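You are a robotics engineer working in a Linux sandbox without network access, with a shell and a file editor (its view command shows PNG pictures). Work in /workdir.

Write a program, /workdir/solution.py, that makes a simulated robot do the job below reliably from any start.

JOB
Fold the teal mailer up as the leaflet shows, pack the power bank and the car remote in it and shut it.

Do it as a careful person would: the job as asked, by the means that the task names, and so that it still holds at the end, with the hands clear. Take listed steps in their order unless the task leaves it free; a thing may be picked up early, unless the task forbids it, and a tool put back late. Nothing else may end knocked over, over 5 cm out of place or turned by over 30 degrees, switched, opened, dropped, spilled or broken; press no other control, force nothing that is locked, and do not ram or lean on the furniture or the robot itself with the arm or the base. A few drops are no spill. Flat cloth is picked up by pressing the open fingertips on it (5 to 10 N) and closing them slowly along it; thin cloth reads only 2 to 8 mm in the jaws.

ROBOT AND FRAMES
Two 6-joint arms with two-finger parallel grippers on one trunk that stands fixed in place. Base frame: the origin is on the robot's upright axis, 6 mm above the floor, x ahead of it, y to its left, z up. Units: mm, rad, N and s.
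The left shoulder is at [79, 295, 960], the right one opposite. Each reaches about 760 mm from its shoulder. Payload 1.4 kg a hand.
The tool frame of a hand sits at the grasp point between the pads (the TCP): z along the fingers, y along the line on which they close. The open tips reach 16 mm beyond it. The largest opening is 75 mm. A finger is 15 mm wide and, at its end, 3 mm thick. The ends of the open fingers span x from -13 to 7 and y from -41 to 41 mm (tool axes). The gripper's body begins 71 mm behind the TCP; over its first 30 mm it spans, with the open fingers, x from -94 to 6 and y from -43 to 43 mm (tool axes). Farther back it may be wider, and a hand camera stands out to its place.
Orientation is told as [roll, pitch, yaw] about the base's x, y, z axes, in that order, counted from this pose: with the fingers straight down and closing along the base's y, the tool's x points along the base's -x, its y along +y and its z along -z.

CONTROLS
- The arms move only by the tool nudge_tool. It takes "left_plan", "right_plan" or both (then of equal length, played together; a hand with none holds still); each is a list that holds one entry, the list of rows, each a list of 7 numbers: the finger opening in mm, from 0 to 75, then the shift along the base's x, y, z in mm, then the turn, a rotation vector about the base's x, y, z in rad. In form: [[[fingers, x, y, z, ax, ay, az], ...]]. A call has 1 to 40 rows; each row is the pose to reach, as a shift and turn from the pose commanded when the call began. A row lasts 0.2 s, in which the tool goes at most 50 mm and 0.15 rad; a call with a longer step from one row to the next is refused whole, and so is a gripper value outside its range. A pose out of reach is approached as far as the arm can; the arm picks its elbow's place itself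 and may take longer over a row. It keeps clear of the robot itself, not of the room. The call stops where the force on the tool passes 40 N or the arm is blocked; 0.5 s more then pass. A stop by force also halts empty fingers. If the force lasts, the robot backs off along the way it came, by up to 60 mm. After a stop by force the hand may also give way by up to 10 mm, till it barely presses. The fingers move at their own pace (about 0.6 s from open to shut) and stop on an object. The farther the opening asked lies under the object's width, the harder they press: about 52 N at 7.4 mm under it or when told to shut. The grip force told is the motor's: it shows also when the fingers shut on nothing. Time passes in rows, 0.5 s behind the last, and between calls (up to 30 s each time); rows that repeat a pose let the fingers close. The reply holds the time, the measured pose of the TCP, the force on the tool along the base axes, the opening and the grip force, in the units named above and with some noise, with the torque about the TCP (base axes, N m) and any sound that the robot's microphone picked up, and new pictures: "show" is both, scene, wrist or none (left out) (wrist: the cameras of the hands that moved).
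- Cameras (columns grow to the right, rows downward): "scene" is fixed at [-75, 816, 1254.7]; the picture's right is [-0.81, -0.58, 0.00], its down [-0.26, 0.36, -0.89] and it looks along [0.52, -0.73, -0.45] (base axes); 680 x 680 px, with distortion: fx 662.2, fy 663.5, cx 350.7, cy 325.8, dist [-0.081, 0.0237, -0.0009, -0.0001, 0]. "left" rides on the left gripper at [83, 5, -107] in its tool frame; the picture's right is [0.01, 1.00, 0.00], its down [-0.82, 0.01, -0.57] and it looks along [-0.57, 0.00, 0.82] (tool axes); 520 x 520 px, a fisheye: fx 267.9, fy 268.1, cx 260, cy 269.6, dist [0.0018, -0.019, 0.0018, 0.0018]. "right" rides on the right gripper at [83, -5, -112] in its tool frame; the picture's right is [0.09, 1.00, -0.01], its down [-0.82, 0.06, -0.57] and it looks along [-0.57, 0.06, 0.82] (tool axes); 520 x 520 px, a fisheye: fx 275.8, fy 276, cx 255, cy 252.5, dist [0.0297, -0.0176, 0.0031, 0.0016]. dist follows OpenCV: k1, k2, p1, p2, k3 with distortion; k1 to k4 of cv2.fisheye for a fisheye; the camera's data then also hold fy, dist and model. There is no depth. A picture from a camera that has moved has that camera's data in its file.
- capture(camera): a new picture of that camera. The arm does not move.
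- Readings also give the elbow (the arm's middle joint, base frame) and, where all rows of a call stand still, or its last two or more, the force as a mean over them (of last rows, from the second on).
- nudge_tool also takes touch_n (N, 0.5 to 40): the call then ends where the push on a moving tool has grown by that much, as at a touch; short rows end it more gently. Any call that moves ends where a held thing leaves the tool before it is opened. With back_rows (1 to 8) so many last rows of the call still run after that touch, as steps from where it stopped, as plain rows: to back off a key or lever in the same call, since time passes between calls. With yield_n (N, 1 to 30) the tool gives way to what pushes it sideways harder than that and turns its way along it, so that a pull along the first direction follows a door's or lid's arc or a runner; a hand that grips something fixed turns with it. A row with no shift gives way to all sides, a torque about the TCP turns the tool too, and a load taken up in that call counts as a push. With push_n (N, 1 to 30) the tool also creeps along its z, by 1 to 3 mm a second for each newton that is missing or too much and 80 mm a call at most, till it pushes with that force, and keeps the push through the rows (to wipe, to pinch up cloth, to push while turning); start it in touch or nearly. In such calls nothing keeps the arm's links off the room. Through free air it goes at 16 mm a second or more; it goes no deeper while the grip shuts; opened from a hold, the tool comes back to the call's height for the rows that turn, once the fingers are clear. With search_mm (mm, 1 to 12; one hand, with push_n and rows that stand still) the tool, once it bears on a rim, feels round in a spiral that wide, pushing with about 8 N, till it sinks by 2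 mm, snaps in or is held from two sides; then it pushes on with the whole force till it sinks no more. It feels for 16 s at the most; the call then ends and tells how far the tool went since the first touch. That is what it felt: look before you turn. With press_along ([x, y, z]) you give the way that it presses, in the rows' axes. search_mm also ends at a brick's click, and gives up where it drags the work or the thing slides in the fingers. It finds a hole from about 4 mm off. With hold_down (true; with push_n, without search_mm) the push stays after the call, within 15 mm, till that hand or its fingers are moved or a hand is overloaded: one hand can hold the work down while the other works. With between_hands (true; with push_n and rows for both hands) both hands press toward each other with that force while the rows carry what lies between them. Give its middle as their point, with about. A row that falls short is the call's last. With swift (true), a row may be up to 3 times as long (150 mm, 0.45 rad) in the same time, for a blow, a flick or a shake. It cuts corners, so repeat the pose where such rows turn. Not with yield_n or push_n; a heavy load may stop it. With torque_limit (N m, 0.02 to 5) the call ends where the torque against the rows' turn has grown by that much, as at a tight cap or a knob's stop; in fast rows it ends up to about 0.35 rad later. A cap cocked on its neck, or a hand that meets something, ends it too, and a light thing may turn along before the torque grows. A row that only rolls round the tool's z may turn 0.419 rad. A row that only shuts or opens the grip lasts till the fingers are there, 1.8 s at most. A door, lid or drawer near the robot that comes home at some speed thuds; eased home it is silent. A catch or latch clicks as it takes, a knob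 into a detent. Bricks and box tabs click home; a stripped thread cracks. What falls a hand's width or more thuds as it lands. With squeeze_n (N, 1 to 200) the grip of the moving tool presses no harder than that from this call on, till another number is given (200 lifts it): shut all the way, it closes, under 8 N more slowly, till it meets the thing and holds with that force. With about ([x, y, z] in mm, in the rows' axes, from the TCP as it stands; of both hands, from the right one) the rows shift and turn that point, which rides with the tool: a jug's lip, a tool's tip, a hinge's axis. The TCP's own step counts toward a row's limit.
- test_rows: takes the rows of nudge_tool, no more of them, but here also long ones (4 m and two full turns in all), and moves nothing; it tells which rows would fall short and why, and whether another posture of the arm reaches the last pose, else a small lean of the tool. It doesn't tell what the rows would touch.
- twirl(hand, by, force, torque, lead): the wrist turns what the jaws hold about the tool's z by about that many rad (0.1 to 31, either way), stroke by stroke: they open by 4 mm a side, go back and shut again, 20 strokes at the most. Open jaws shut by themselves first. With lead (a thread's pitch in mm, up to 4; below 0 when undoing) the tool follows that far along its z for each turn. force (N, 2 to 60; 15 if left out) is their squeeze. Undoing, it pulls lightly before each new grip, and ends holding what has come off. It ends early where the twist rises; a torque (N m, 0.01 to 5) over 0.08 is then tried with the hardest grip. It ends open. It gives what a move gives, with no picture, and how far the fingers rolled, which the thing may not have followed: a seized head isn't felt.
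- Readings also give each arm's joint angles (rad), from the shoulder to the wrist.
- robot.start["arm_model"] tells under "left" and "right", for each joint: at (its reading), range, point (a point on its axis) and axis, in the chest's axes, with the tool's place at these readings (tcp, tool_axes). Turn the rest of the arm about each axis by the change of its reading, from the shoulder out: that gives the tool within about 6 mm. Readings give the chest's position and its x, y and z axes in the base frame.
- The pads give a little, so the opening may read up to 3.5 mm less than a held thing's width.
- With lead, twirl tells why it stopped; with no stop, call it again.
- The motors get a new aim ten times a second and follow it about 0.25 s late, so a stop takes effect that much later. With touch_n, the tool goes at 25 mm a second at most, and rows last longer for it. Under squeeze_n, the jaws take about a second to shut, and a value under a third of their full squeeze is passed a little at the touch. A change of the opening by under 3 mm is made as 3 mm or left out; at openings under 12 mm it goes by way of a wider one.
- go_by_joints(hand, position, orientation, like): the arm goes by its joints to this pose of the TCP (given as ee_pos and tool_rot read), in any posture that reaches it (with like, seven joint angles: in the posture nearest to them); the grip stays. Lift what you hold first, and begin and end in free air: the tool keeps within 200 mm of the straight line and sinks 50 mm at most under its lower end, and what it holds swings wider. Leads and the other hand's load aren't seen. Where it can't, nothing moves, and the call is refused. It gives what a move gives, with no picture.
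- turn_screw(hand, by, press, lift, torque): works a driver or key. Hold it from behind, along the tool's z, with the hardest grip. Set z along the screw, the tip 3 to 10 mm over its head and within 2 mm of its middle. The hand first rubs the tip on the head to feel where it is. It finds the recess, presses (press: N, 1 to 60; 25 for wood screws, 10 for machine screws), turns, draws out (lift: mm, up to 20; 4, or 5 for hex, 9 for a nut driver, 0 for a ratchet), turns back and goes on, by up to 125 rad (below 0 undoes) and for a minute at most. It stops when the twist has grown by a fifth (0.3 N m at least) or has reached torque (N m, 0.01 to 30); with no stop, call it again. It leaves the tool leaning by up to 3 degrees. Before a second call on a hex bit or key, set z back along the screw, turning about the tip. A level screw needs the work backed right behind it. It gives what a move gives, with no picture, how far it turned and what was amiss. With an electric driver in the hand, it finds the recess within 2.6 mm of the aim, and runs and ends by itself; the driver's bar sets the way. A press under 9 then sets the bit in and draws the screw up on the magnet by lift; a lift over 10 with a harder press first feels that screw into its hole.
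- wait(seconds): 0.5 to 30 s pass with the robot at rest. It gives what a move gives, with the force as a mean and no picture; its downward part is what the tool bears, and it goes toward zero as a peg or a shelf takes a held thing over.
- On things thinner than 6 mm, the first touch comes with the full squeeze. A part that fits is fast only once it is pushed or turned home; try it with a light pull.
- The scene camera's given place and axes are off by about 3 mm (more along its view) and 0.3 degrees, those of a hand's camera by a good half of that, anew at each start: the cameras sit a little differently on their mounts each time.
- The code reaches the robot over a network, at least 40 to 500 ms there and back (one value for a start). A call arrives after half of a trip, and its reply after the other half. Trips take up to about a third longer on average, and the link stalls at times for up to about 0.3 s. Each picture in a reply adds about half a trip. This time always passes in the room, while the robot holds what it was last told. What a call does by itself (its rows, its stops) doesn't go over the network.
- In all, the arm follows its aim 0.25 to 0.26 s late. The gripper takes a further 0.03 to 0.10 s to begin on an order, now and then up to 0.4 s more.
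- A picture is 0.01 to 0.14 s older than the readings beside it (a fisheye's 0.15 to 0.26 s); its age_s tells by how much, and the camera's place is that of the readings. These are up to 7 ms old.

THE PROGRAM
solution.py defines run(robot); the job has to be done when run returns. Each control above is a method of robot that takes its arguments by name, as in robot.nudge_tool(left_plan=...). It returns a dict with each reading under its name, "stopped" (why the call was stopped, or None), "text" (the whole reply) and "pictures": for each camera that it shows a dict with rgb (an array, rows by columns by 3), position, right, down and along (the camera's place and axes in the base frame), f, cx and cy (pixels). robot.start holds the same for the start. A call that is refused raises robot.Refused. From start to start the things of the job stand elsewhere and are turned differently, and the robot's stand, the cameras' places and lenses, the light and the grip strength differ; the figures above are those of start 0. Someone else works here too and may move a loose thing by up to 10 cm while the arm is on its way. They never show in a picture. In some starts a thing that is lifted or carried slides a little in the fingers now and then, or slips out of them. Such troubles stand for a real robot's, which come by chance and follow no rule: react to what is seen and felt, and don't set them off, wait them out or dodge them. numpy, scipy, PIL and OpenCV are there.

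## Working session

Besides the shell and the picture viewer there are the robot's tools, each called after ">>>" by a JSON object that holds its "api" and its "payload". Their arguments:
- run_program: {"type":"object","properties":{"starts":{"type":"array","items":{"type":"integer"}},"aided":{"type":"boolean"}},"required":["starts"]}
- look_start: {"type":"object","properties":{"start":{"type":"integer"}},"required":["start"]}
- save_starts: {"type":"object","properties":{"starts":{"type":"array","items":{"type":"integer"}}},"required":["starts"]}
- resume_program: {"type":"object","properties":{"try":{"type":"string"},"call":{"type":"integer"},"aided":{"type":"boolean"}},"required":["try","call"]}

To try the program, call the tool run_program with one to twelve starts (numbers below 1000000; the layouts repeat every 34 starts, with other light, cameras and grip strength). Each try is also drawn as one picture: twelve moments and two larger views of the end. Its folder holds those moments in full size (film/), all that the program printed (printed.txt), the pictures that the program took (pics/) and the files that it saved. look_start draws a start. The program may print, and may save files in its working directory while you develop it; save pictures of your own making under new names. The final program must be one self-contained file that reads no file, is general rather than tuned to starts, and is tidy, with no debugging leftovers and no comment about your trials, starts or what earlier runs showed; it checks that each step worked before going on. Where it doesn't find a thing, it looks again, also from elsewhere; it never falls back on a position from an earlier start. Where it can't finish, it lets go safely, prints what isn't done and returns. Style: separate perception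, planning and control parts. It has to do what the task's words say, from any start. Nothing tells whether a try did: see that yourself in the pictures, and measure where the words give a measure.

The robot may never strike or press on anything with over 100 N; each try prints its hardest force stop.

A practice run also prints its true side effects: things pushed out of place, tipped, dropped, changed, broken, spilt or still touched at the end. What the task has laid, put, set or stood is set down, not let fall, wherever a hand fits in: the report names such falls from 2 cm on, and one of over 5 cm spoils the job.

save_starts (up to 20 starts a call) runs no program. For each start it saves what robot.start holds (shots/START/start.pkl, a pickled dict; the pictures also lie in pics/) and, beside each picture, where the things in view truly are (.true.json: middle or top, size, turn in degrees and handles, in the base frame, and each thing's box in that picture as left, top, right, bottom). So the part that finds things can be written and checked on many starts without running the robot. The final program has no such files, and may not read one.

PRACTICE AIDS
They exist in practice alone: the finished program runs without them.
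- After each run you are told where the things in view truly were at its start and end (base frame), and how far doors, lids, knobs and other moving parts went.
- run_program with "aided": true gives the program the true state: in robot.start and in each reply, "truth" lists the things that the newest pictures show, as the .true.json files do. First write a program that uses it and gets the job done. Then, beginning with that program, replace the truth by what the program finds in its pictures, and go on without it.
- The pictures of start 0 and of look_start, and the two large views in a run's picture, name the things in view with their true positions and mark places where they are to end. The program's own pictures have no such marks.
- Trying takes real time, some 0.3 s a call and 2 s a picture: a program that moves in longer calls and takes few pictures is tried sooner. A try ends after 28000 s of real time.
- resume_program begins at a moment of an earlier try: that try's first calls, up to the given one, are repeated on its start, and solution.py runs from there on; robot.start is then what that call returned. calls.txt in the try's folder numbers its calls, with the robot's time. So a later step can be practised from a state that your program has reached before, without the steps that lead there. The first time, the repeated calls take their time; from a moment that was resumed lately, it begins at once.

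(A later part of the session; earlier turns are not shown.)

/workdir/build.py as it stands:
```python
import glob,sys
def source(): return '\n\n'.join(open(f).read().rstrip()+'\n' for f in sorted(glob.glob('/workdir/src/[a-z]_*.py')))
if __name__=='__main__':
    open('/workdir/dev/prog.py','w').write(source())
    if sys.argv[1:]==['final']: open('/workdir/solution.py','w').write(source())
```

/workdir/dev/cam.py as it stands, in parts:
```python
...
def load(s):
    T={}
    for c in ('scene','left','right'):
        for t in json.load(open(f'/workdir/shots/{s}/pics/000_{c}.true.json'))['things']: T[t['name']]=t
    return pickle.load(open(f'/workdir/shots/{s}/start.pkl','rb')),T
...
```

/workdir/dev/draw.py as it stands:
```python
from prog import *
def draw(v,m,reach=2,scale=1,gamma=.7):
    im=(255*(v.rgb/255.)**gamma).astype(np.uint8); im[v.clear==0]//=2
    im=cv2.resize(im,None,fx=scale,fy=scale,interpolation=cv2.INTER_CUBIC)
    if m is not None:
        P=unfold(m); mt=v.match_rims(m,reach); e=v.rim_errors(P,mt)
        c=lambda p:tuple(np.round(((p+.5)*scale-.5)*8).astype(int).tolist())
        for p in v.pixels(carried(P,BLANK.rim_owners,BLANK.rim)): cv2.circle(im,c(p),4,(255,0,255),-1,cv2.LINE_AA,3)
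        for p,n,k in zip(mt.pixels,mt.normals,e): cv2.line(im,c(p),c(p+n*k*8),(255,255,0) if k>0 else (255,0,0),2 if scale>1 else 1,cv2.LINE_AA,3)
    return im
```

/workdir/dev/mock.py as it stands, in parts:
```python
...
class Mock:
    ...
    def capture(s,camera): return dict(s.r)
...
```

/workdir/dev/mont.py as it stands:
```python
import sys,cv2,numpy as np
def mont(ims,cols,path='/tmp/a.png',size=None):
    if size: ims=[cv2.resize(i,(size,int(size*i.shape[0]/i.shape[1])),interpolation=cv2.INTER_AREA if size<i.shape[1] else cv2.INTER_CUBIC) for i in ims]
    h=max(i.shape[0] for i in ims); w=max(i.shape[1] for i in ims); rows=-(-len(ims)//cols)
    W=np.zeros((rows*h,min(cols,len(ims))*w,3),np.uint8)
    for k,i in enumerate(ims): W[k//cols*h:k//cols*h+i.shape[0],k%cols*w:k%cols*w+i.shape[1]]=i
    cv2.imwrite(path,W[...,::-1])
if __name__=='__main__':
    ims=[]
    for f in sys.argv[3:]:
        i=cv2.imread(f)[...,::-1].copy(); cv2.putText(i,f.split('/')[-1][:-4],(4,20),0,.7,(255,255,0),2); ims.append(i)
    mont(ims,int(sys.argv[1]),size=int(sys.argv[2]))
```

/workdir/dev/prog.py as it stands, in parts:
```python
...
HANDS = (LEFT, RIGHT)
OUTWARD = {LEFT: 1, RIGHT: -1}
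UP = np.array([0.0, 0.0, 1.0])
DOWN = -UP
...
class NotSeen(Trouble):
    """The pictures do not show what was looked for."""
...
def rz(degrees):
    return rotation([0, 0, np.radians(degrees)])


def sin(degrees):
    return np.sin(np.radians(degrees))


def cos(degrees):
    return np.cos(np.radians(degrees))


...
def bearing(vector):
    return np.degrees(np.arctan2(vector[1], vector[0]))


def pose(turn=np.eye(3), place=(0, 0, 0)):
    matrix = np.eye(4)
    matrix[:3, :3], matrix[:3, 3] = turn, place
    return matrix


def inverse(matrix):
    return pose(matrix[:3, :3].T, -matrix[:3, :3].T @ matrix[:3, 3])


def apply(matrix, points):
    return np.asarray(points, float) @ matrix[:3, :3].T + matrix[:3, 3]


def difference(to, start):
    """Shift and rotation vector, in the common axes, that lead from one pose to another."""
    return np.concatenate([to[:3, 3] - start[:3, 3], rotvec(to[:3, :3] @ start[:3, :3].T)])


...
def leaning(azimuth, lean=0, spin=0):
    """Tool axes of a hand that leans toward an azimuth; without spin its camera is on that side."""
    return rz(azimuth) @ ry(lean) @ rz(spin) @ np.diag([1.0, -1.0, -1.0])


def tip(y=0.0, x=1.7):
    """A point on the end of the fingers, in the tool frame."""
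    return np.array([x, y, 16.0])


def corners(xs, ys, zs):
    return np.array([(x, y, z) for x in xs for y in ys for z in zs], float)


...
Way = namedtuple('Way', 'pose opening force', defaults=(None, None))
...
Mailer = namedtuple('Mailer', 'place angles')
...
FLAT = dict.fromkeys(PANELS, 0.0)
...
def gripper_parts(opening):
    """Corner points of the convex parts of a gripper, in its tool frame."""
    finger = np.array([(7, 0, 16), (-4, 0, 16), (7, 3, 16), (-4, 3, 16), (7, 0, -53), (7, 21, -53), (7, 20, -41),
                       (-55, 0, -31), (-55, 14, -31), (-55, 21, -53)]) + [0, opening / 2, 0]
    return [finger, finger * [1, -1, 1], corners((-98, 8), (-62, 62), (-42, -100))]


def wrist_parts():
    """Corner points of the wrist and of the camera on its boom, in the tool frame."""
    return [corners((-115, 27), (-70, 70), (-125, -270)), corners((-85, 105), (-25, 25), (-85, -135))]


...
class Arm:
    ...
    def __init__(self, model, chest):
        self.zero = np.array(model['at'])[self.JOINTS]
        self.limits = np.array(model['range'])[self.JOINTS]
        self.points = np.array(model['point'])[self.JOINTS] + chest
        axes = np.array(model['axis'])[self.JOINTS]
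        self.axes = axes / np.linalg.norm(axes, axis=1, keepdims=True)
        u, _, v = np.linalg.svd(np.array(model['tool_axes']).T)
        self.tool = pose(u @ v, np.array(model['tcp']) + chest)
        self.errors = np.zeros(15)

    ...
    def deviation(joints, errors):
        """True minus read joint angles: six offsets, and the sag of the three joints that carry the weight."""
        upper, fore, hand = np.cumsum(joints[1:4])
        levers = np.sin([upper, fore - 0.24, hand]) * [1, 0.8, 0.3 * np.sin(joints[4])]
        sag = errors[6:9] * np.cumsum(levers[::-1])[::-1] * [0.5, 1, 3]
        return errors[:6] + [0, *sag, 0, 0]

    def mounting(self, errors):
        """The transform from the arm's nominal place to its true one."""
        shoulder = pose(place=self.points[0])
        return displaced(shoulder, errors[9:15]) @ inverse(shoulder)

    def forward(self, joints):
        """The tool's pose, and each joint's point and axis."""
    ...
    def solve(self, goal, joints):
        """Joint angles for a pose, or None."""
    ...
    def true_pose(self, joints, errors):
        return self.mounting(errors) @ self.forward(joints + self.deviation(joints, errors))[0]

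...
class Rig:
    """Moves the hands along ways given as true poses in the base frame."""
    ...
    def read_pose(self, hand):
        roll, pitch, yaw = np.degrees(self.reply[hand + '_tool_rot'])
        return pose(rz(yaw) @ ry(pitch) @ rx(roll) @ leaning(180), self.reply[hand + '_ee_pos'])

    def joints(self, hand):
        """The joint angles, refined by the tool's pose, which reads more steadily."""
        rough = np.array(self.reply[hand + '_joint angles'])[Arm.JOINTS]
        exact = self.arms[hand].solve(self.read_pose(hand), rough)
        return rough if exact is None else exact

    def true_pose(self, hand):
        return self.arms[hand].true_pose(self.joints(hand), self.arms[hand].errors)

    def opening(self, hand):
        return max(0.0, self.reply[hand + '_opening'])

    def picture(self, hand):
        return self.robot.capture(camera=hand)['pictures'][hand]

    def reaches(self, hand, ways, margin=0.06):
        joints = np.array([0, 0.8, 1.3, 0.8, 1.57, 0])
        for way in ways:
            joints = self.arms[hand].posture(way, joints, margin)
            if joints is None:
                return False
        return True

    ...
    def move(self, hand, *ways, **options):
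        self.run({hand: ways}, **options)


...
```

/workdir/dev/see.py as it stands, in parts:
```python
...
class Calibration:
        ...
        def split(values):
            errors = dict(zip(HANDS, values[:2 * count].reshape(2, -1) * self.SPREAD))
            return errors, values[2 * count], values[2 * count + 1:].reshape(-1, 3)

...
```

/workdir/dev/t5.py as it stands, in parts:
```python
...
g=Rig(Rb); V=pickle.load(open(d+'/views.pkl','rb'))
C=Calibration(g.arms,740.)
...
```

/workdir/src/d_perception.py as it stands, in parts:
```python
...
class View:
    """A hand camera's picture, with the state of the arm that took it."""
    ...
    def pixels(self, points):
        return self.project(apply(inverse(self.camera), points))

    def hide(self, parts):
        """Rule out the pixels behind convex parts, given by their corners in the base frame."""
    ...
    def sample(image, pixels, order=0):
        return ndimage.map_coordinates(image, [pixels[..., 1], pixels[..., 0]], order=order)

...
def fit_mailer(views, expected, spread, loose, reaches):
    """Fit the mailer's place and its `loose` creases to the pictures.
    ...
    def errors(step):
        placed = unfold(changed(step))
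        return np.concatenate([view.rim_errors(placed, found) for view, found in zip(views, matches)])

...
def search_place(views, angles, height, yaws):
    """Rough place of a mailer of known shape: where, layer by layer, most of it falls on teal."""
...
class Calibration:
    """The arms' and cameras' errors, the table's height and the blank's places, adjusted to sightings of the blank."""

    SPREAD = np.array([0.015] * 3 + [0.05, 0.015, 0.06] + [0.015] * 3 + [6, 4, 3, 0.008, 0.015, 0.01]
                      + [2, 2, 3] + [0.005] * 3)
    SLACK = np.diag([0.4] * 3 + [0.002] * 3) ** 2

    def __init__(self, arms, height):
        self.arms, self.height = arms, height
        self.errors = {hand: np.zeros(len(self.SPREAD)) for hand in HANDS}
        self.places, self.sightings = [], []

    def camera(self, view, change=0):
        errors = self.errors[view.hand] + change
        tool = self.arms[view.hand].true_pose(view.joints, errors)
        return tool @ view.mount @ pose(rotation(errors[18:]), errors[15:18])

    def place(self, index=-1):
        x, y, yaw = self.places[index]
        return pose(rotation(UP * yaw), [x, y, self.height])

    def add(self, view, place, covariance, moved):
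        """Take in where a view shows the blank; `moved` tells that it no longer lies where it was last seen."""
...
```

View /tmp/a.png

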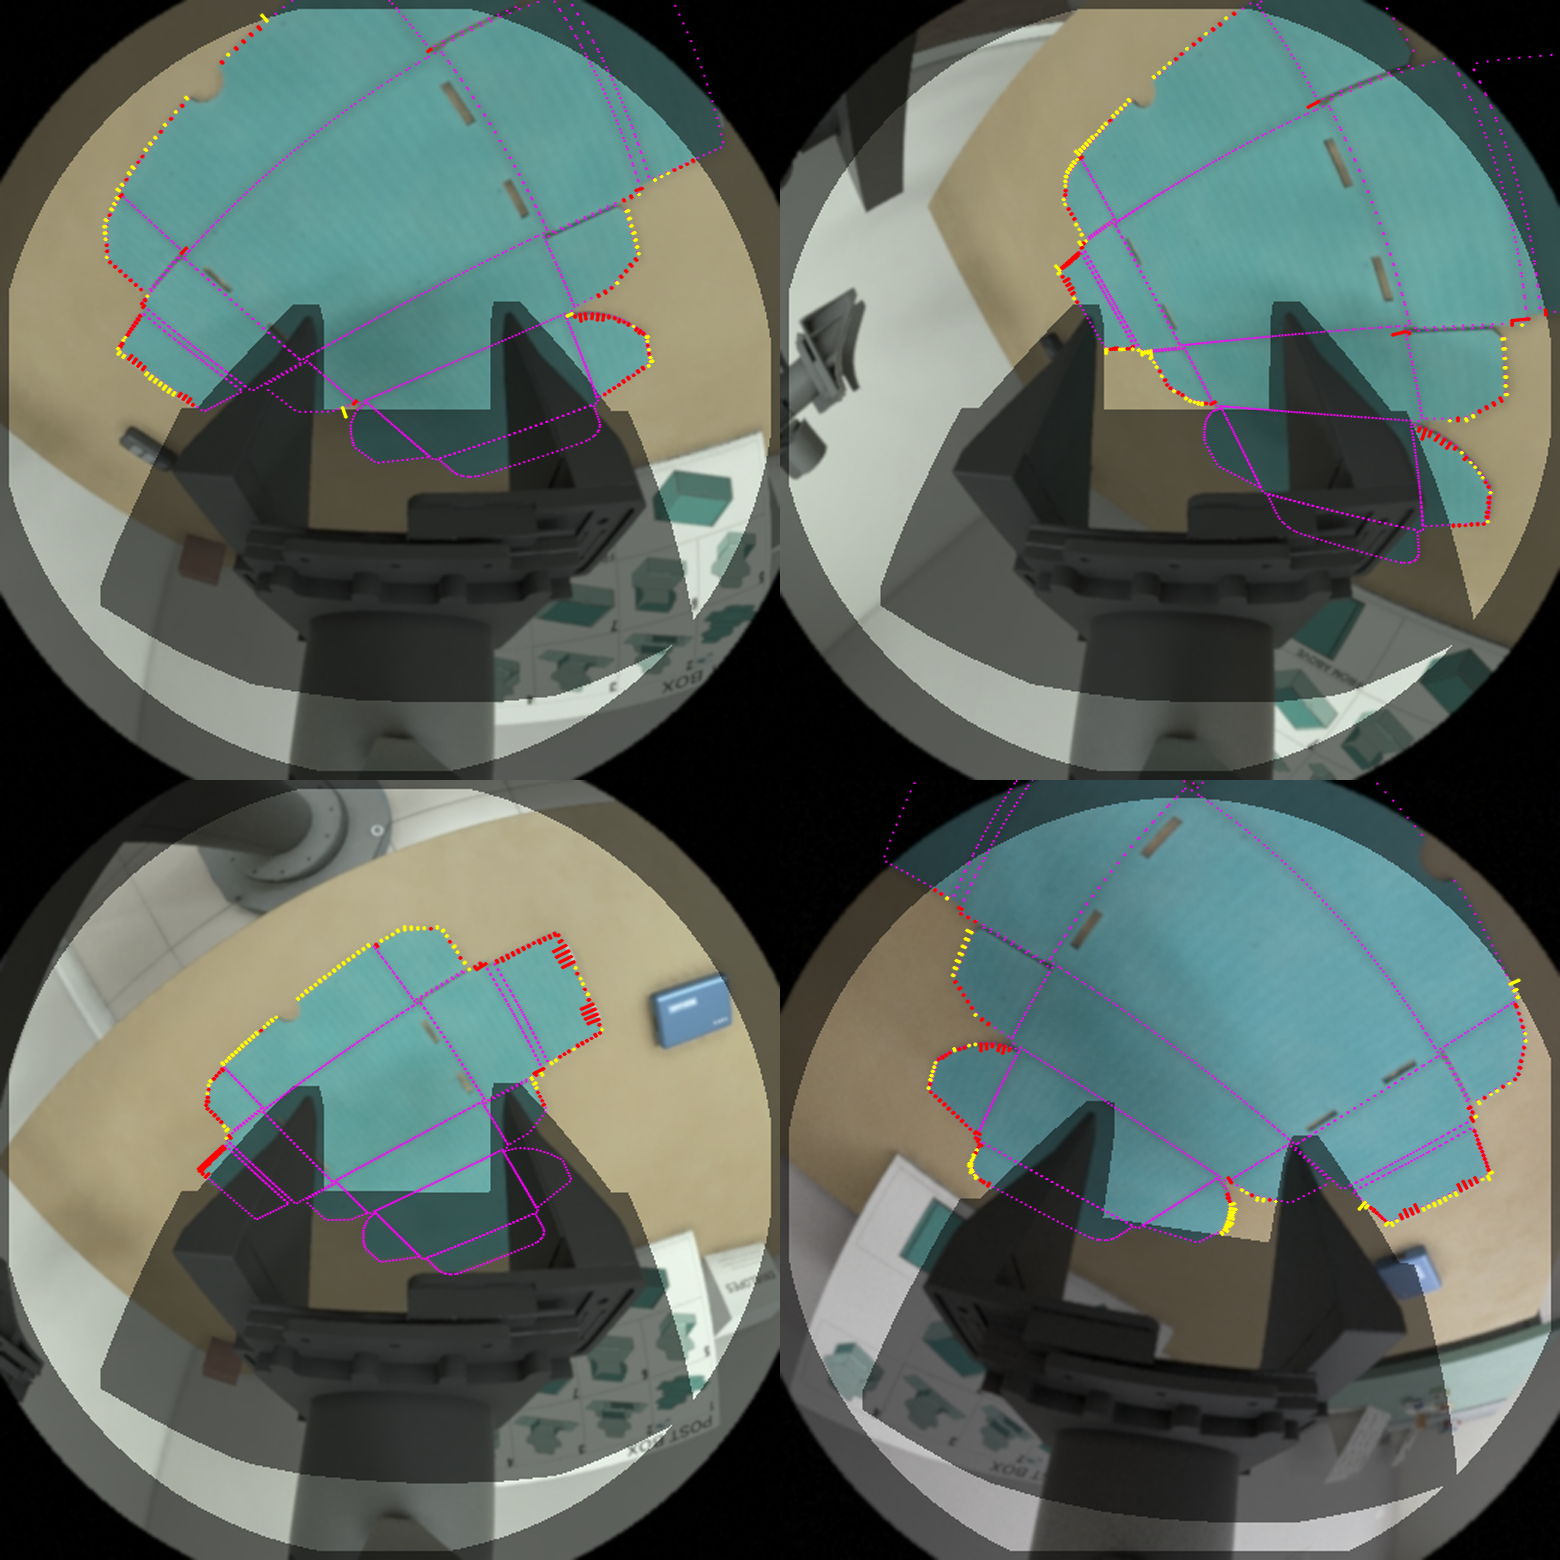

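```bash
cd /workdir && cat > dev/t6.py <<'EOF'
import sys,io,contextlib
with contextlib.redirect_stdout(io.StringIO()): exec(open('/workdir/dev/t5.py').read().split('from draw')[0])
np.set_printoptions(precision=2)
for h in HANDS:
  rows=[]
  for (v,s,w,i),raw in zip(C.sightings,V):
    if v.hand!=h: continue
    A=g.arms[h]; f=lambda ch:w@difference(C.camera(v,ch)@s,C.place(i)); r=f(0)
    J=np.array([(f(np.eye(21)[k]*1e-5)-r)*1e5 for k in (3,4,5)]).T
    dq=np.linalg.lstsq(J,-r,rcond=None)[0]
    tool,P,X=A.forward(v.joints); com=apply(tool,[-35,0,-90]); lev=np.cross(com-P,DOWN); lev=(lev*X).sum(1)
    dev=A.deviation(v.joints,A.errors)[3:]+dq
    rows.append((lev[3:],np.degrees(dev),np.linalg.norm(r),np.linalg.norm(r+J@dq),raw[0],np.degrees(A.solve(raw[6],v.joints)-v.joints)[3:]))
  for r in sorted(rows,key=lambda r:r[0][0]): print(h[0],r[0].round(),r[1],'%.1f %.1f'%r[2:4],r[5],r[4])
EOF
python3 dev/t6.py runs/027_start27;python3 dev/t6.py runs/027_start0
```

```text
l [-47.  -0.   0.] [1.75 0.14 4.3 ] 4.9 3.4 [ 0.31 -0.22 -0.05] (0, -15, 0, 3)
l [-8. -0.  0.] [ 2.03 -0.07  4.03] 3.3 1.6 [-0.02 -0.17  0.36] (0, 0, 0, 1)
l [-8. -4.  0.] [ 2.4  -0.45  4.41] 5.2 3.7 [ 0.36 -0.31  0.25] shut
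l [ -4. -47.   6.] [ 2.22 -0.29  4.14] 2.7 1.9 [ 0.36 -0.   -0.07] (75, 40, -75, 0)
l [-4. 47. -5.] [ 2.79 -0.14  4.17] 8.3 6.2 [ 1.22 -0.45  0.19] (-75, 40, 75, 0)
l [ 3. 42. -0.] [ 2.58 -0.13  4.04] 4.6 3.7 [-0.43  0.    0.08] (-70, 40, 0, 0)
l [  5. -42.  -0.] [ 2.26 -0.21  3.97] 1.7 1.1 [1.   0.2  0.45] (70, 40, 0, 0)
l [13. -0.  0.] [ 2.27 -0.11  4.15] 1.8 1.2 [ 0.01 -0.1  -0.18] high
l [18. -0.  0.] [ 3.   -0.15  4.38] 6.9 2.2 [-0.81 -0.31 -0.14] (0, 10, 0, 1)
l [23. 10. -1.] [ 2.42 -0.1   3.96] 2.4 1.9 [-1.23  0.02  0.33] (0, 10, 80, 0)
l [ 24. -10.   2.] [ 2.34 -0.01  4.01] 3.5 3.0 [-0.19 -0.    0.36] (0, 10, -80, 0)
l [67. -0.  0.] [ 2.63 -0.05  4.05] 1.6 1.1 [ 0.15 -0.09  0.15] (0, 30, 0, 0)
l [104.  11.  -6.] [ 2.84 -0.    3.88] 2.3 0.5 [-0.03 -0.41 -0.08] (0, 45, 85, 0)
l [104. -11.   6.] [ 2.76 -0.04  4.08] 3.5 3.3 [-0.2   0.04 -0.04] (0, 45, -85, 0)
r [-47.   0.  -0.] [-0.79 -0.81 -0.1 ] 2.7 1.2 [-0.39  0.15  0.08] (0, -15, 0, 2)
r [-9.  0. -0.] [-0.53 -0.59  0.14] 1.9 1.4 [-0.07  0.11 -0.14] (0, 0, 0, 0)
r [-9. -3.  0.] [-0.38 -0.88  0.22] 2.8 2.0 [ 0.06 -0.2   0.06] shut
r [-5. 48. -6.] [-0.42 -0.44  0.14] 2.7 1.4 [-0.05 -0.05  0.02] (75, 40, -75, 0)
r [ -5. -47.   6.] [-0.41 -0.74  0.22] 1.9 1.5 [0.15 0.08 0.03] (-75, 40, 75, 0)
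r [  2. -42.   0.] [-0.36 -0.7   0.11] 1.6 1.4 [-0.13  0.06  0.17] (-70, 40, 0, 0)
r [ 3. 42.  0.] [-0.38 -0.63  0.07] 1.5 1.2 [ 0.84 -0.14 -0.5 ] (70, 40, 0, 0)
r [12.  0. -0.] [-0.39 -0.76 -0.07] 1.6 1.1 [-0.4   0.19  0.17] high
r [17. -0.  0.] [-0.35 -0.84  0.05] 4.4 4.3 [-0.15 -0.3  -0.4 ] (0, 10, 0, 0)
r [ 23. -10.   1.] [-0.32 -0.69  0.19] 1.7 1.3 [ 0.1   0.08 -0.33] (0, 10, 80, 0)
r [25. 10. -2.] [-0.3  -0.65  0.14] 1.7 1.5 [ 0.33  0.05 -0.56] (0, 10, -80, 0)
r [67. -0.  0.] [-0.27 -0.63  0.07] 1.5 1.0 [-0.39 -0.2  -0.35] (0, 30, 0, 0)
r [104. -11.   6.] [-0.1  -0.71  0.07] 1.3 1.3 [-0.03  0.14 -0.15] (0, 45, 85, 0)
r [104.  11.  -6.] [-0.12 -0.82  0.  ] 2.3 1.9 [ 0.2  -0.23 -0.02] (0, 45, -85, 0)
l [-47.  -0.   0.] [ 3.22  0.25 -3.22] 2.7 2.2 [ 0.35 -0.16  0.16] (0, -15, 0, 0)
l [-9. -0.  0.] [ 3.34  0.12 -3.4 ] 2.4 1.2 [ 0.16 -0.17  0.37] (0, 0, 0, 0)
l [-8. 47. -6.] [ 3.46  0.3  -3.33] 2.3 1.5 [ 0.1  -0.08  0.2 ] (-75, 40, 75, 0)
l [ -8. -47.   6.] [ 3.46 -0.06 -3.39] 2.1 1.3 [0.07 0.11 0.1 ] (75, 40, -75, 0)
l [-7. -3.  0.] [ 3.47 -0.11 -3.14] 3.3 2.1 [ 0.33 -0.11  0.05] shut
l [-2. 42. -0.] [ 3.67  0.16 -3.36] 2.8 2.3 [ 0.14 -0.12 -0.12] (-70, 40, 0, 0)
l [ -1. -42.  -0.] [ 3.55  0.05 -3.27] 1.5 1.3 [0.25 0.18 0.46] (70, 40, 0, 0)
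l [13. -0. -0.] [ 3.66  0.13 -3.27] 1.0 0.9 [0.37 0.01 0.18] high
l [17. -0.  0.] [ 3.73  0.25 -3.31] 3.4 3.1 [-0.63 -0.11  0.01] (0, 10, 0, 0)
l [23. 10. -1.] [ 3.79  0.05 -3.4 ] 2.4 1.0 [-0.2  -0.12  0.33] (0, 10, 80, 0)
l [ 24. -10.   2.] [ 3.78  0.1  -3.36] 2.1 1.6 [0.31 0.03 0.4 ] (0, 10, -80, 0)
l [67. -0.  0.] [ 3.82  0.07 -3.39] 1.4 0.7 [ 0.1  -0.45 -0.28] (0, 30, 0, 0)
l [103.  12.  -6.] [ 3.99  0.21 -3.34] 1.4 1.0 [-0.45  0.29  0.63] (0, 45, 85, 0)
l [104. -12.   6.] [ 4.    0.28 -3.14] 3.7 3.1 [ 0.16  0.23 -0.2 ] (0, 45, -85, 0)
r [-47.   0.  -0.] [-1.44 -0.56  3.98] 3.3 2.0 [-0.01  0.18  0.19] (0, -15, 0, 0)
r [-9.  0. -0.] [-1.1  -0.47  4.13] 0.6 0.4 [0.37 0.4  0.22] (0, 0, 0, 0)
r [-8. -3.  0.] [-0.92 -0.5   4.31] 2.3 0.7 [ 0.13 -0.11 -0.12] shut
r [-8. 47. -6.] [-1.03 -0.3   4.  ] 1.9 0.7 [-0.27 -0.18  0.42] (75, 40, -75, 0)
r [ -8. -47.   6.] [-1.11 -0.59  4.  ] 2.5 2.2 [0.11 0.11 0.2 ] (-75, 40, 75, 0)
r [-1. 42. -0.] [-1.05 -0.43  4.09] 1.1 0.9 [ 0.16 -0.29 -0.38] (70, 40, 0, 0)
r [ -1. -42.   0.] [-1.   -0.58  4.08] 1.8 1.1 [0.26 0.18 0.69] (-70, 40, 0, 0)
r [12.  0. -0.] [-1.   -0.66  3.95] 2.4 1.6 [-0.06  0.21  0.27] high
r [17. -0.  0.] [-0.97 -0.44  4.11] 1.2 1.1 [-0.09 -0.13 -0.08] (0, 10, 0, 0)
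r [ 23. -10.   1.] [-0.99 -0.46  4.2 ] 1.9 1.6 [-0.55  0.02 -0.27] (0, 10, 80, 0)
r [24. 10. -2.] [-0.92 -0.46  4.18] 1.3 0.9 [0.73 0.29 0.24] (0, 10, -80, 0)
r [67. -0.  0.] [-0.89 -0.44  4.04] 1.4 1.0 [-0.21 -0.12 -0.21] (0, 30, 0, 0)
r [103. -12.   6.] [-0.74 -0.49  4.09] 0.7 0.6 [-0.24  0.33 -0.07] (0, 45, 85, 0)
r [104.  12.  -6.] [-0.72 -0.41  4.11] 1.3 1.1 [ 0.27  0.06 -0.05] (0, 45, -85, 0)
```

```bash
cd /workdir && python3 - <<'EOF'
s=open('src/c_control.py').read()
a=s.index('        """True minus read joint'); b=s.index("    def mounting")
s=s[:a]+'''        """True minus read joint angles: six offsets, the sag of four joints under their load, and the wrist's play."""
        upper, fore, hand = np.cumsum(joints[1:4])
        levers = np.sin([upper, fore - 0.24, hand]) * [1, 0.8, 0.3 * np.sin(joints[4])]
        sag = errors[6:9] * np.cumsum(levers[::-1])[::-1] * [0.5, 1, 3] + [0, 0, errors[9] * np.tanh(levers[2] / 0.04)]
        return errors[:6] + [0, *sag, errors[10] * np.cos(hand) * np.cos(joints[4]), 0]

'''+s[b:]
s=s.replace('errors[9:15]','errors[11:17]').replace('np.zeros(15)','np.zeros(17)')
s=s.replace('''        return self.robot.capture(camera=hand)['pictures'][hand]''','''        self.reply = {**self.reply, **self.robot.capture(camera=hand)}
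        return self.reply['pictures'][hand]''')
open('src/c_control.py','w').write(s)
s=open('src/d_perception.py').read()
s=s.replace('''[0.015] * 3 + [6, 4, 3, 0.008, 0.015, 0.01]
                      + [2, 2, 3]''','''[0.015, 0.015, 0.01, 0.003, 0.005]
                      + [6, 4, 3, 0.008, 0.015, 0.01] + [2, 2, 3]''').replace('errors[18:]), errors[15:18]','errors[20:]), errors[17:20]')
open('src/d_perception.py','w').write(s)
EOF
cat > src/e_eyes.py <<'EOF'
class Eyes:
    """Takes pictures with the hands' cameras and keeps what they have shown of the mailer."""

    FREE, ON_TABLE = (30, 30, 30, 0.1, 0.1, 0.1), (15, 15, 1, 0.004, 0.004, 0.1)
    WIDE, CLOSE = (24, 24, 16, 12, 8, 5, 3, 3, 2), (8, 6, 4, 3, 3, 2)
    USUAL_TABLE = 740.0

    def __init__(self, rig):
        self.rig = rig
        self.calibration = Calibration(rig.arms, self.USUAL_TABLE)
        self.mailer = None

    def view(self, hand):
        rig = self.rig
        picture = rig.picture(hand)
        view = View(picture, hand, rig.joints(hand), rig.read_pose(hand))
        view.camera = self.calibration.camera(view)
        parts = [apply(rig.true_pose(each), part) for each in HANDS
                 for part in gripper_parts(rig.opening(each)) + (wrist_parts() if each != hand else [])]
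        for each in HANDS:
            _, shoulder, elbow, wrist = rig.arms[each].forward(rig.joints(each))[1][:4]
            parts += [(corners(*[(-45, 45)] * 3) + np.array(link)[:, None]).reshape(-1, 3)
                      for link in ((shoulder, elbow), (elbow, wrist)) if each != hand]
        view.hide(parts)
        return view

    def sight_blank(self, hand):
        """Look for the flat blank and, where it is in view, improve the calibration by it."""
        view, calibration = self.view(hand), self.calibration
        known = sum(other.hand == hand for other, *_ in calibration.sightings) >= 4
        for anew in (False, True)[self.mailer is None:]:
            place = search_place([view], FLAT, calibration.height, range(0, 360, 4)) if anew else calibration.place()
            mailer, covariance, found, due = fit_mailer([view], Mailer(place, FLAT), self.FREE, {}, self.WIDE)
            if found > max(80, 0.7 * due):
                moved = self.mailer is None or np.linalg.norm(
                    difference(mailer.place, calibration.place())[[0, 1, 5]] * [1, 1, 200]) > (12 if known else 35)
                calibration.add(view, mailer.place, covariance, moved or self.touched)
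                self.mailer, self.touched = Mailer(calibration.place(), FLAT), False
                break
        return view
EOF
cat > src/f_planning.py <<'EOF'
# ================================================================ planning

class Frame:
    """Axes to plan in. With side -1 they are mirrored in x, and the hands change places."""

    def __init__(self, place, side=1):
        self.place, self.side = place, side
        self.left, self.right = HANDS[::side]
        self.axes = place[:3, :3] @ np.diag([side, 1, 1])

    def way(self, point, turn, on=tip(), opening=None, force=None):
        """The way that puts the tool's point `on` at `point`, where it exerts `force`."""
        tcp = self.axes @ (np.asarray(point, float) - turn @ on) + self.place[:3, 3]
        if force is not None:
            force = self.axes @ np.asarray(force, float)
            force = np.r_[force, np.cross(self.axes @ turn @ on, force)]
        return Way(pose(self.axes @ turn @ np.diag([1, self.side, 1]), tcp), opening, force)

    def locate(self, tool, on=tip()):
        return self.axes.T @ (apply(tool, on * [1, self.side, 1]) - self.place[:3, 3])


def rest_way(hand, height, opening=75):
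    return Way(pose(leaning(180), [300, OUTWARD[hand] * 390, height + 200]), opening)


def survey_ways(hand, height):
    """Where a hand looks at its half of the table from."""
    s = OUTWARD[hand]
    return [Way(pose(leaning(180 + s * turn, lean), [x, s * y, height + z]), 75)
            for x, y, z, turn, lean in ((290, 500, 220, 35, 5), (450, 450, 230, 20, 28), (260, 310, 220, 0, 0),
                                        (440, 240, 240, -10, 25), (370, 90, 220, -30, 8))]


def calibration_ways(rig, hand, blank):
    """Poses of widely differing lean and spin from which a hand sees the flat blank."""
    middle = apply(blank, [0, 40, 0])
    azimuth = bearing(rig.arms[hand].points[0] - middle)
    ways = []
    for aside, lean, spin, height, back in (
            (0, 10, 0, 70, 0), (0, 10, 80, 80, 0), (0, 45, 85, 70, 40), (0, 68, 88, 110, 60), (70, 40, 0, 110, 0),
            (75, 40, -75, 80, 40), (0, -15, 0, 90, 100), (0, 30, 0, 130, 130), (0, 62, 0, 130, 90), (-75, 40, 75, 80, 40),
            (-70, 40, 0, 110, 0), (0, 68, -88, 110, 60), (0, 45, -85, 70, 40), (0, 10, -80, 80, 0), (0, 0, 0, 170, 110)):
        turn = leaning(azimuth + aside, lean, spin)
        point = middle + UP * height + turn[:, 0] * [1, 1, 0] * (110 if aside and not spin else 0)
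        nearer = (Frame(np.eye(4)).way(point + rz(azimuth) @ [far, 0, 0], turn) for far in range(back, back + 200, 20))
        ways += [way for way in [next((way for way in nearer if rig.reaches(hand, [way], 0.12)), None)] if way]
    return ways
EOF
cat > src/g_job.py <<'EOF'
# ================================================================ the job

class Job:
    def __init__(self, robot):
        self.rig = Rig(robot)
        self.eyes = Eyes(self.rig)

    @property
    def height(self):
        return self.eyes.calibration.height

    def look_from(self, hand, *ways):
        self.rig.move(hand, *ways, speed=40, turn=0.14, dwell=4)

    def survey(self):
        rig, eyes, views = self.rig, self.eyes, []
        rig.run({hand: [rest_way(hand, self.height)] for hand in HANDS})
        for hand in HANDS:
            for way in survey_ways(hand, self.height):
                self.look_from(hand, way)
                views.append(eyes.sight_blank(hand))
            if eyes.mailer is None:
                raise NotSeen('the flat mailer is not to be seen')
            for way in calibration_ways(rig, hand, eyes.mailer.place):
                self.look_from(hand, way)
                views.append(eyes.sight_blank(hand))
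            rig.move(hand, rest_way(hand, self.height))
        for view in views:
            view.camera = eyes.calibration.camera(view)
        self.views = views

    def steps(self):
        return [('look', self.survey)]
EOF
cat > dev/wrap.py <<'EOF'
"""development wrapper: logs truth against estimates, saves state at step boundaries for resume"""
import prog, pickle, glob, os, sys, time, traceback, cam
from prog import *
np.set_printoptions(suppress=True,linewidth=200,precision=1)
NAMES={'front wall':'front','back wall':'back','lid':'lid','tuck flap':'tuck'}
for s_ in HANDS: NAMES.update({s_+' '+a:s_+' '+b for a,b in (('front ear','front ear'),('back ear','back ear'),('outer wall','outer'),('wall top','top'),('inner wall','inner'),('lid wing','wing'))})
def short(k): return ''.join(w[0] for w in k.split()) if ' ' in k else k
def _get(v):
    d={k:x for k,x in v.__dict__.items() if k not in ('rgb','strength','teal','clear')}; d['clear']=cv2.imencode('.png',v.clear)[1]; return d
def _set(v,d):
    _init(v,dict(d['lens'],rgb=cv2.imdecode(d['png'],1)),d['hand'],d['joints'],np.eye(4)); v.__dict__.update(d); v.clear=cv2.imdecode(d['clear'],0)
_init=View.__init__
def _new(v,p,*a): _init(v,p,*a); v.lens={k:x for k,x in p.items() if k!='rgb'}; v.png=cv2.imencode('.png',p['rgb'])[1]
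View.__init__,View.__getstate__,View.__setstate__=_new,_get,_set
def readlog(f):
    o=[]
    with open(f,'rb') as f:
        while 1:
            try:o.append(pickle.load(f))
            except EOFError: return o
class Log: pass
D=Log(); D.n=0; D.ang={}; D.things={}; D.old={}; D.f=None
def say(*a): print(*a,file=D.f or sys.stdout,flush=True)
def keep(kind,*a):
    with open('keep.pkl','ab') as f: pickle.dump((kind,D.n,dict(D.ang),dict(D.things),*a),f)
class Spy:
    def __init__(s,robot): s.r=robot; s.start=dict(robot.start); s.Refused=robot.Refused; s.see(s.start)
    def see(s,r):
        for t in r.get('truth',[]):
            if 'now' in t: D.ang[NAMES[t['name'][12:]]]=t['now']
            else: D.things[t['name']]=t
    def __getattr__(s,k):
        def call(**a):
            r=getattr(s.r,k)(**a); D.n+=1; s.see(r)
            for l in r.get('text','').splitlines():
                if l.strip() and not re.match(r'(left|right)(_| joints allow|:| camera)|time|chest|truth|pic',l): say('   >',D.n,l[:170])
            return r
        return call
def true_place():
    m=D.things['teal mailer']; return pose(rz(m['yaw']),m['centre'])
def state():
    m=D.things.get('teal mailer'); ch={k:v for k,v in D.ang.items() if abs(v-D.old.get(k,0))>1.5}; D.old.update(ch)
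    return ('|%d %d y%d%s|'%(*m['centre'][:2],m['yaw'],' t%d'%m['tilt'] if m['tilt'] else '') if m else '')+' '.join('%s=%.0f'%(short(k),v) for k,v in ch.items())
def caller():
    f=sys._getframe(2)
    while f.f_code.co_name in ('move','run','look_from','<dictcomp>','<listcomp>','<lambda>'): f=f.f_back
    return '%s+%d'%(f.f_code.co_name,f.f_lineno-f.f_code.co_firstlineno)
_run=Rig.run
def spied(s,plans,*a,**k):
    try: _run(s,plans,*a,**k)
    finally:
        m=D.job.eyes.mailer; A=np.eye(3) if m is None else m.place[:3,:3].T; r=s.reply
        say(D.n,caller(),*['%s e%s F%s o%.0f/%.0f'%(h[0],(A@(apply(s.true_pose(h),tip())-apply(w[-1].pose,tip()))).round().astype(int),(A@r[h+'_force']).round().astype(int),r[h+'_opening'],r[h+'_grip_force']) for h,w in plans.items()],state())
Rig.run=spied
def main(robot,until=None,first=None,after=None):
    D.f=open('log.txt','w'); t0=time.process_time(); spy=Spy(robot); begin=0; start=os.getcwd().split('start')[-1]
    if robot.start['time']>0:
        for f in sorted(glob.glob('/workdir/runs/*_start%s/state_*_%.1f.pkl'%(start,robot.start['time'])))[::-1]:
            job,begin,D.n,D.ang,D.things=pickle.load(open(f,'rb')); job.rig.robot=spy; break
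        else: say('NO STATE',robot.start['time']); return
    else: job=Job(spy)
    D.job=job
    try:
        for i,(name,step) in enumerate(job.steps()):
            if i<(begin if first is None else first): continue
            say('== step',i,name); step()
            job.rig.robot=None; reply=job.rig.reply; job.rig.reply={k:v for k,v in reply.items() if k!='pictures'}
            pickle.dump((job,i+1,D.n,D.ang,D.things),open('state_%d_%d_%.1f.pkl'%(i+1,D.n,reply['time']),'wb')); job.rig.robot=spy
            if i==until: break
        if after: after(job)
        say('== DONE')
    except Trouble as e: say('== FAILED',type(e).__name__,e)
    except Exception: say('== CRASH',traceback.format_exc())
    say('cpu %.0f'%(time.process_time()-t0),{short(k):round(v) for k,v in D.ang.items()})
EOF
python3 build.py; cat > solution.py <<'EOF'
import sys; sys.path.insert(0,'/workdir/dev')
from wrap import main
def run(robot): main(robot,until=0)
EOF
python3 dev/t5.py runs/027_start27 | tail -3
```

```text
left [-0.4  0.4  0.7  0.7 -0.1  1.2  1.  -0.3  0.7  1.6 -1.   0.6  0.6  0.3  0.5 -1.1  0.3 -0.6 -0.3  0.3 -1.1  0.7  0.8]
right [ 0.3  0.3  0.4 -0.2 -0.8  0.   0.6  0.   0.3  1.2 -1.1 -0.6 -0.6 -0.3 -0.7 -1.3  0.2  1.7  0.5 -0.2 -1.1  0.6 -0.1]
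[2.2 3.  1.  0.5 0.4 1.3 3.3 0.7 4.5 2.3 1.  1.6 3.6 4.  0.6 2.5 0.6 0.7 0.5 0.8 1.6 0.7 0.5 1.  1.2 0.9 1.2 2.7]
```

>>> {"api": "run_program", "payload": {"starts": [28], "aided": true}}

```text
start 28: the program ran to its end; ended at 158 s after 83 calls; force stops 0; side effects: none; picture: runs/067_start28/film.png
truly, at the start (base frame, mm): teal mailer middle [516.0, 54.0, 746.0], turned 47.0 degrees; power bank middle [457.0, 319.0, 752.0], turned 37.0 degrees; teal mailer inside top [513.0, 57.0, 748.0], turned 47.0 degrees; car remote middle [655.0, -404.0, 753.0], turned 133.0 degrees; teal mailer tuck flap middle [343.0, 217.0, 746.0], turned to -0.0 degrees (shut 90.0, open 0.0); teal mailer lid middle [398.0, 165.0, 746.0], turned to -0.0 degrees (shut 90.0, open 0.0); teal mailer right lid wing middle [465.0, 237.0, 746.0], turned to 0.0 degrees (shut 90.0, open 0.0); teal mailer left lid wing middle [331.0, 94.0, 746.0], turned to 0.0 degrees (shut 90.0, open 0.0); teal mailer back wall middle [457.0, 110.0, 746.0], turned to -0.0 degrees (shut 90.0, open 0.0); teal mailer right back ear middle [531.0, 188.0, 746.0], turned to 0.0 degrees (shut 90.0, open 0.0); teal mailer left back ear middle [384.0, 30.0, 746.0], turned to 0.0 degrees (shut 90.0, open 0.0); teal mailer right outer wall middle [597.0, 140.0, 746.0], turned to -0.0 degrees (shut 90.0, open 0.0); teal mailer left outer wall middle [436.0, -31.0, 746.0], turned to -0.0 degrees (shut 90.0, open 0.0); teal mailer right wall top middle [619.0, 164.0, 746.0], turned to 0.0 degrees (shut 90.0, open 0.0); teal mailer left wall top middle [414.0, -55.0, 746.0], turned to 0.0 degrees (shut 90.0, open 0.0); teal mailer right inner wall middle [640.0, 187.0, 746.0], turned to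 0.0 degrees (shut 90.0, open 0.0)
truly, at the end (base frame, mm): teal mailer middle [516.0, 54.0, 746.0], turned 47.0 degrees; power bank middle [457.0, 319.0, 752.0], turned 37.0 degrees; teal mailer inside top [513.0, 57.0, 748.0], turned 47.0 degrees; car remote middle [655.0, -404.0, 753.0], turned 133.0 degrees; teal mailer tuck flap middle [343.0, 217.0, 746.0], turned to -0.0 degrees (shut 90.0, open 0.0); teal mailer right lid wing middle [465.0, 237.0, 746.0], turned to 0.0 degrees (shut 90.0, open 0.0); teal mailer lid middle [398.0, 165.0, 746.0], turned to -0.0 degrees (shut 90.0, open 0.0); teal mailer left lid wing middle [331.0, 94.0, 746.0], turned to 0.0 degrees (shut 90.0, open 0.0); teal mailer right back ear middle [531.0, 188.0, 746.0], turned to 0.0 degrees (shut 90.0, open 0.0); teal mailer back wall middle [457.0, 110.0, 746.0], turned to -0.0 degrees (shut 90.0, open 0.0); teal mailer left inner wall middle [392.0, -78.0, 746.0], turned to 0.0 degrees (shut 90.0, open 0.0); teal mailer left wall top middle [414.0, -55.0, 746.0], turned to 0.0 degrees (shut 90.0, open 0.0); teal mailer left back ear middle [384.0, 30.0, 746.0], turned to 0.0 degrees (shut 90.0, open 0.0); teal mailer left front ear middle [501.0, -79.0, 746.0], turned to -0.0 degrees (shut 90.0, open 0.0); teal mailer left outer wall middle [436.0, -31.0, 746.0], turned to -0.0 degrees (shut 90.0, open 0.0); teal mailer right outer wall middle [597.0, 140.0, 746.0], turned to -0.0 degrees (shut 90.0, open 0.0)
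truly, parts that move: teal mailer tuck flap turns from 90 (shut) to 0 (open) degrees: -0 at the start, -0 to -0 on the way, -0 at the end; teal mailer lid turns from 90 (shut) to 0 (open) degrees: -0 at the start, -0 to -0 on the way, -0 at the end; teal mailer right lid wing turns from 90 (shut) to 0 (open) degrees: 0 at the start, 0 to 0 on the way, 0 at the end; teal mailer left lid wing turns from 90 (shut) to 0 (open) degrees: 0 at the start, 0 to 0 on the way, 0 at the end; teal mailer back wall turns from 90 (shut) to 0 (open) degrees: -0 at the start, -0 to -0 on the way, -0 at the end; teal mailer right back ear turns from 90 (shut) to 0 (open) degrees: 0 at the start, 0 to 0 on the way, 0 at the end; teal mailer left back ear turns from 90 (shut) to 0 (open) degrees: 0 at the start, 0 to 0 on the way, 0 at the end; teal mailer right outer wall turns from 90 (shut) to 0 (open) degrees: -0 at the start, -0 to -0 on the way, -0 at the end
```

```bash
cd /workdir; d=$(ls -d runs/* | tail -1); ls $d; head -8 $d/log.txt; tail -12 $d/log.txt
```

```text
calls.txt
film
film.png
log.txt
pics
printed.txt
solution.py
state_1_83_157.5.pkl
== step 0 look
1 survey+2 l e[-1  1  0] F[0 0 0] o75/0 r e[-1 -1  0] F[-1  0  0] o75/0 |516 54 y47|
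2 survey+5 l e[1 1 0] F[-1  0  0] o75/0 |516 54 y47|
   > 3 taken
4 survey+5 l e[-1 -1  1] F[ 0  1 -1] o75/0 |516 54 y47|
   > 5 taken
6 survey+5 l e[ 1 -1  1] F[ 1 -1  0] o75/0 |516 54 y47|
   > 7 taken
   > 74 taken
75 survey+10 r e[ 1 -1  0] F[ 1 -2  0] o75/0 |516 54 y47|
   > 76 taken
77 survey+10 r e[ 0 -1  1] F[-2  0  2] o75/0 |516 54 y47|
   > 78 taken
79 survey+10 r e[0 0 0] F[ 1 -1  1] o75/0 |516 54 y47|
   > 80 taken
81 survey+10 r e[0 0 0] F[-1  0 -1] o75/0 |516 54 y47|
   > 82 taken
83 survey+12 r e[0 0 0] F[ 1 -1  1] o75/0 |516 54 y47|
== DONE
cpu 12 {'tuck': 0, 'lid': 0, 'rw': 0, 'lw': 0, 'back': 0, 'rbe': 0, 'lbe': 0, 'ro': 0, 'lo': 0, 'rt': 0, 'lt': 0, 'ri': 0, 'li': 0, 'lfe': 0, 'rfe': 0, 'front': 0}
```

```bash
cd /workdir && sed -i "s/|truth|pic'/|truth|pic|taken'/" dev/wrap.py && cat > dev/t7.py <<'EOF'
import sys; sys.path.insert(0,'/workdir/dev')
from wrap import *
from mont import mont
ims=[]
for d in sys.argv[1:]:
    job,_,_,ang,things=pickle.load(open(glob.glob(d+'/state_1_*')[0],'rb')); C=job.eyes.calibration
    print(d,len(C.sightings),[p*[1,1,57.3] for p in C.places],'%.1f'%C.height,things['teal mailer']['centre'],things['teal mailer']['yaw'])
    for h in HANDS:
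        print(' ',h[0],C.errors[h]/C.SPREAD)
        print('   tip',np.array([np.linalg.norm(apply(inverse(C.place(i))@C.camera(v)@inverse(v.mount),tip())-apply(inverse(s)@inverse(v.mount),tip())) for v,s,w,i in C.sightings if v.hand==h]))
        print('   chi',np.array([np.linalg.norm(w@difference(C.camera(v)@s,C.place(i))) for v,s,w,i in C.sightings if v.hand==h]))
    Y,X=np.meshgrid(np.arange(750,-750,-4.),np.arange(900,50,-4.)); G=np.stack([X,Y,X*0+C.height-1.5],-1); S=[];Gr=[]
    for v in job.views:
        p=v.pixels(G).astype(np.float32); im=cv2.remap(v.rgb,p[...,0],p[...,1],cv2.INTER_LINEAR)
        ray=v.camera[:3,3]-G; ok=(v.sample(v.clear,p)>0)&(ray[...,2]>.4*np.linalg.norm(ray,axis=-1))
        im[~ok]=np.nan; S.append(im); L=np.log(im+8); Gr.append(np.sqrt(sum((g**2).sum(-1) for g in np.gradient(L,axis=(0,1)))))
    import warnings; warnings.simplefilter('ignore')
    ims+=[np.nan_to_num(np.nanmedian(S,0)).astype(np.uint8),cv2.cvtColor(np.clip(np.nan_to_num(np.nanmedian(Gr,0),nan=.1)*2000,0,255).astype(np.uint8),8)]
mont(ims,4 if len(ims)>2 else 2,size=None if len(ims)>2 else 750)
EOF
python3 dev/t7.py runs/067_start28
```

```text
runs/067_start28 36 [array([521.5,  56.3,  47.2])] 745.8 [516.0, 54.0, 746.0] 47.0
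  l [-0.3  0.3 -0.3 -0.2 -0.6  0.4  1.   0.1  0.9  0.6 -0.9  0.2  0.2 -0.6 -0.4 -1.1  0.2 -0.   0.5  0.4 -1.1  0.9  0.7]
   tip [3.8 0.7 1.8 0.5 0.7 1.1 0.6 0.9 0.6 0.4 1.5 1.3 0.6 0.5 0.8 4.8 0.3 1.  0.9]
   chi [1.6 1.8 3.1 0.9 1.6 2.1 1.7 1.6 1.7 1.4 2.8 2.4 1.1 1.8 1.7 6.1 1.6 1.8 1.7]
  r [-0.1 -0.1  0.5 -0.9 -0.8 -0.5  0.8  0.2  0.7  0.5 -1.1 -0.2 -0.2  0.6 -0.1 -0.8 -0.   0.3  1.2  0.6 -0.8  0.4  0.1]
   tip [4.7 1.1 0.5 0.3 0.8 0.4 0.9 0.9 0.6 0.4 0.5 0.9 0.9 0.8 0.3 1.  0.9]
   chi [3.5 1.7 1.9 1.3 2.3 2.1 2.1 2.8 1.7 0.8 1.3 2.6 2.4 1.3 0.9 2.3 1. ]
```

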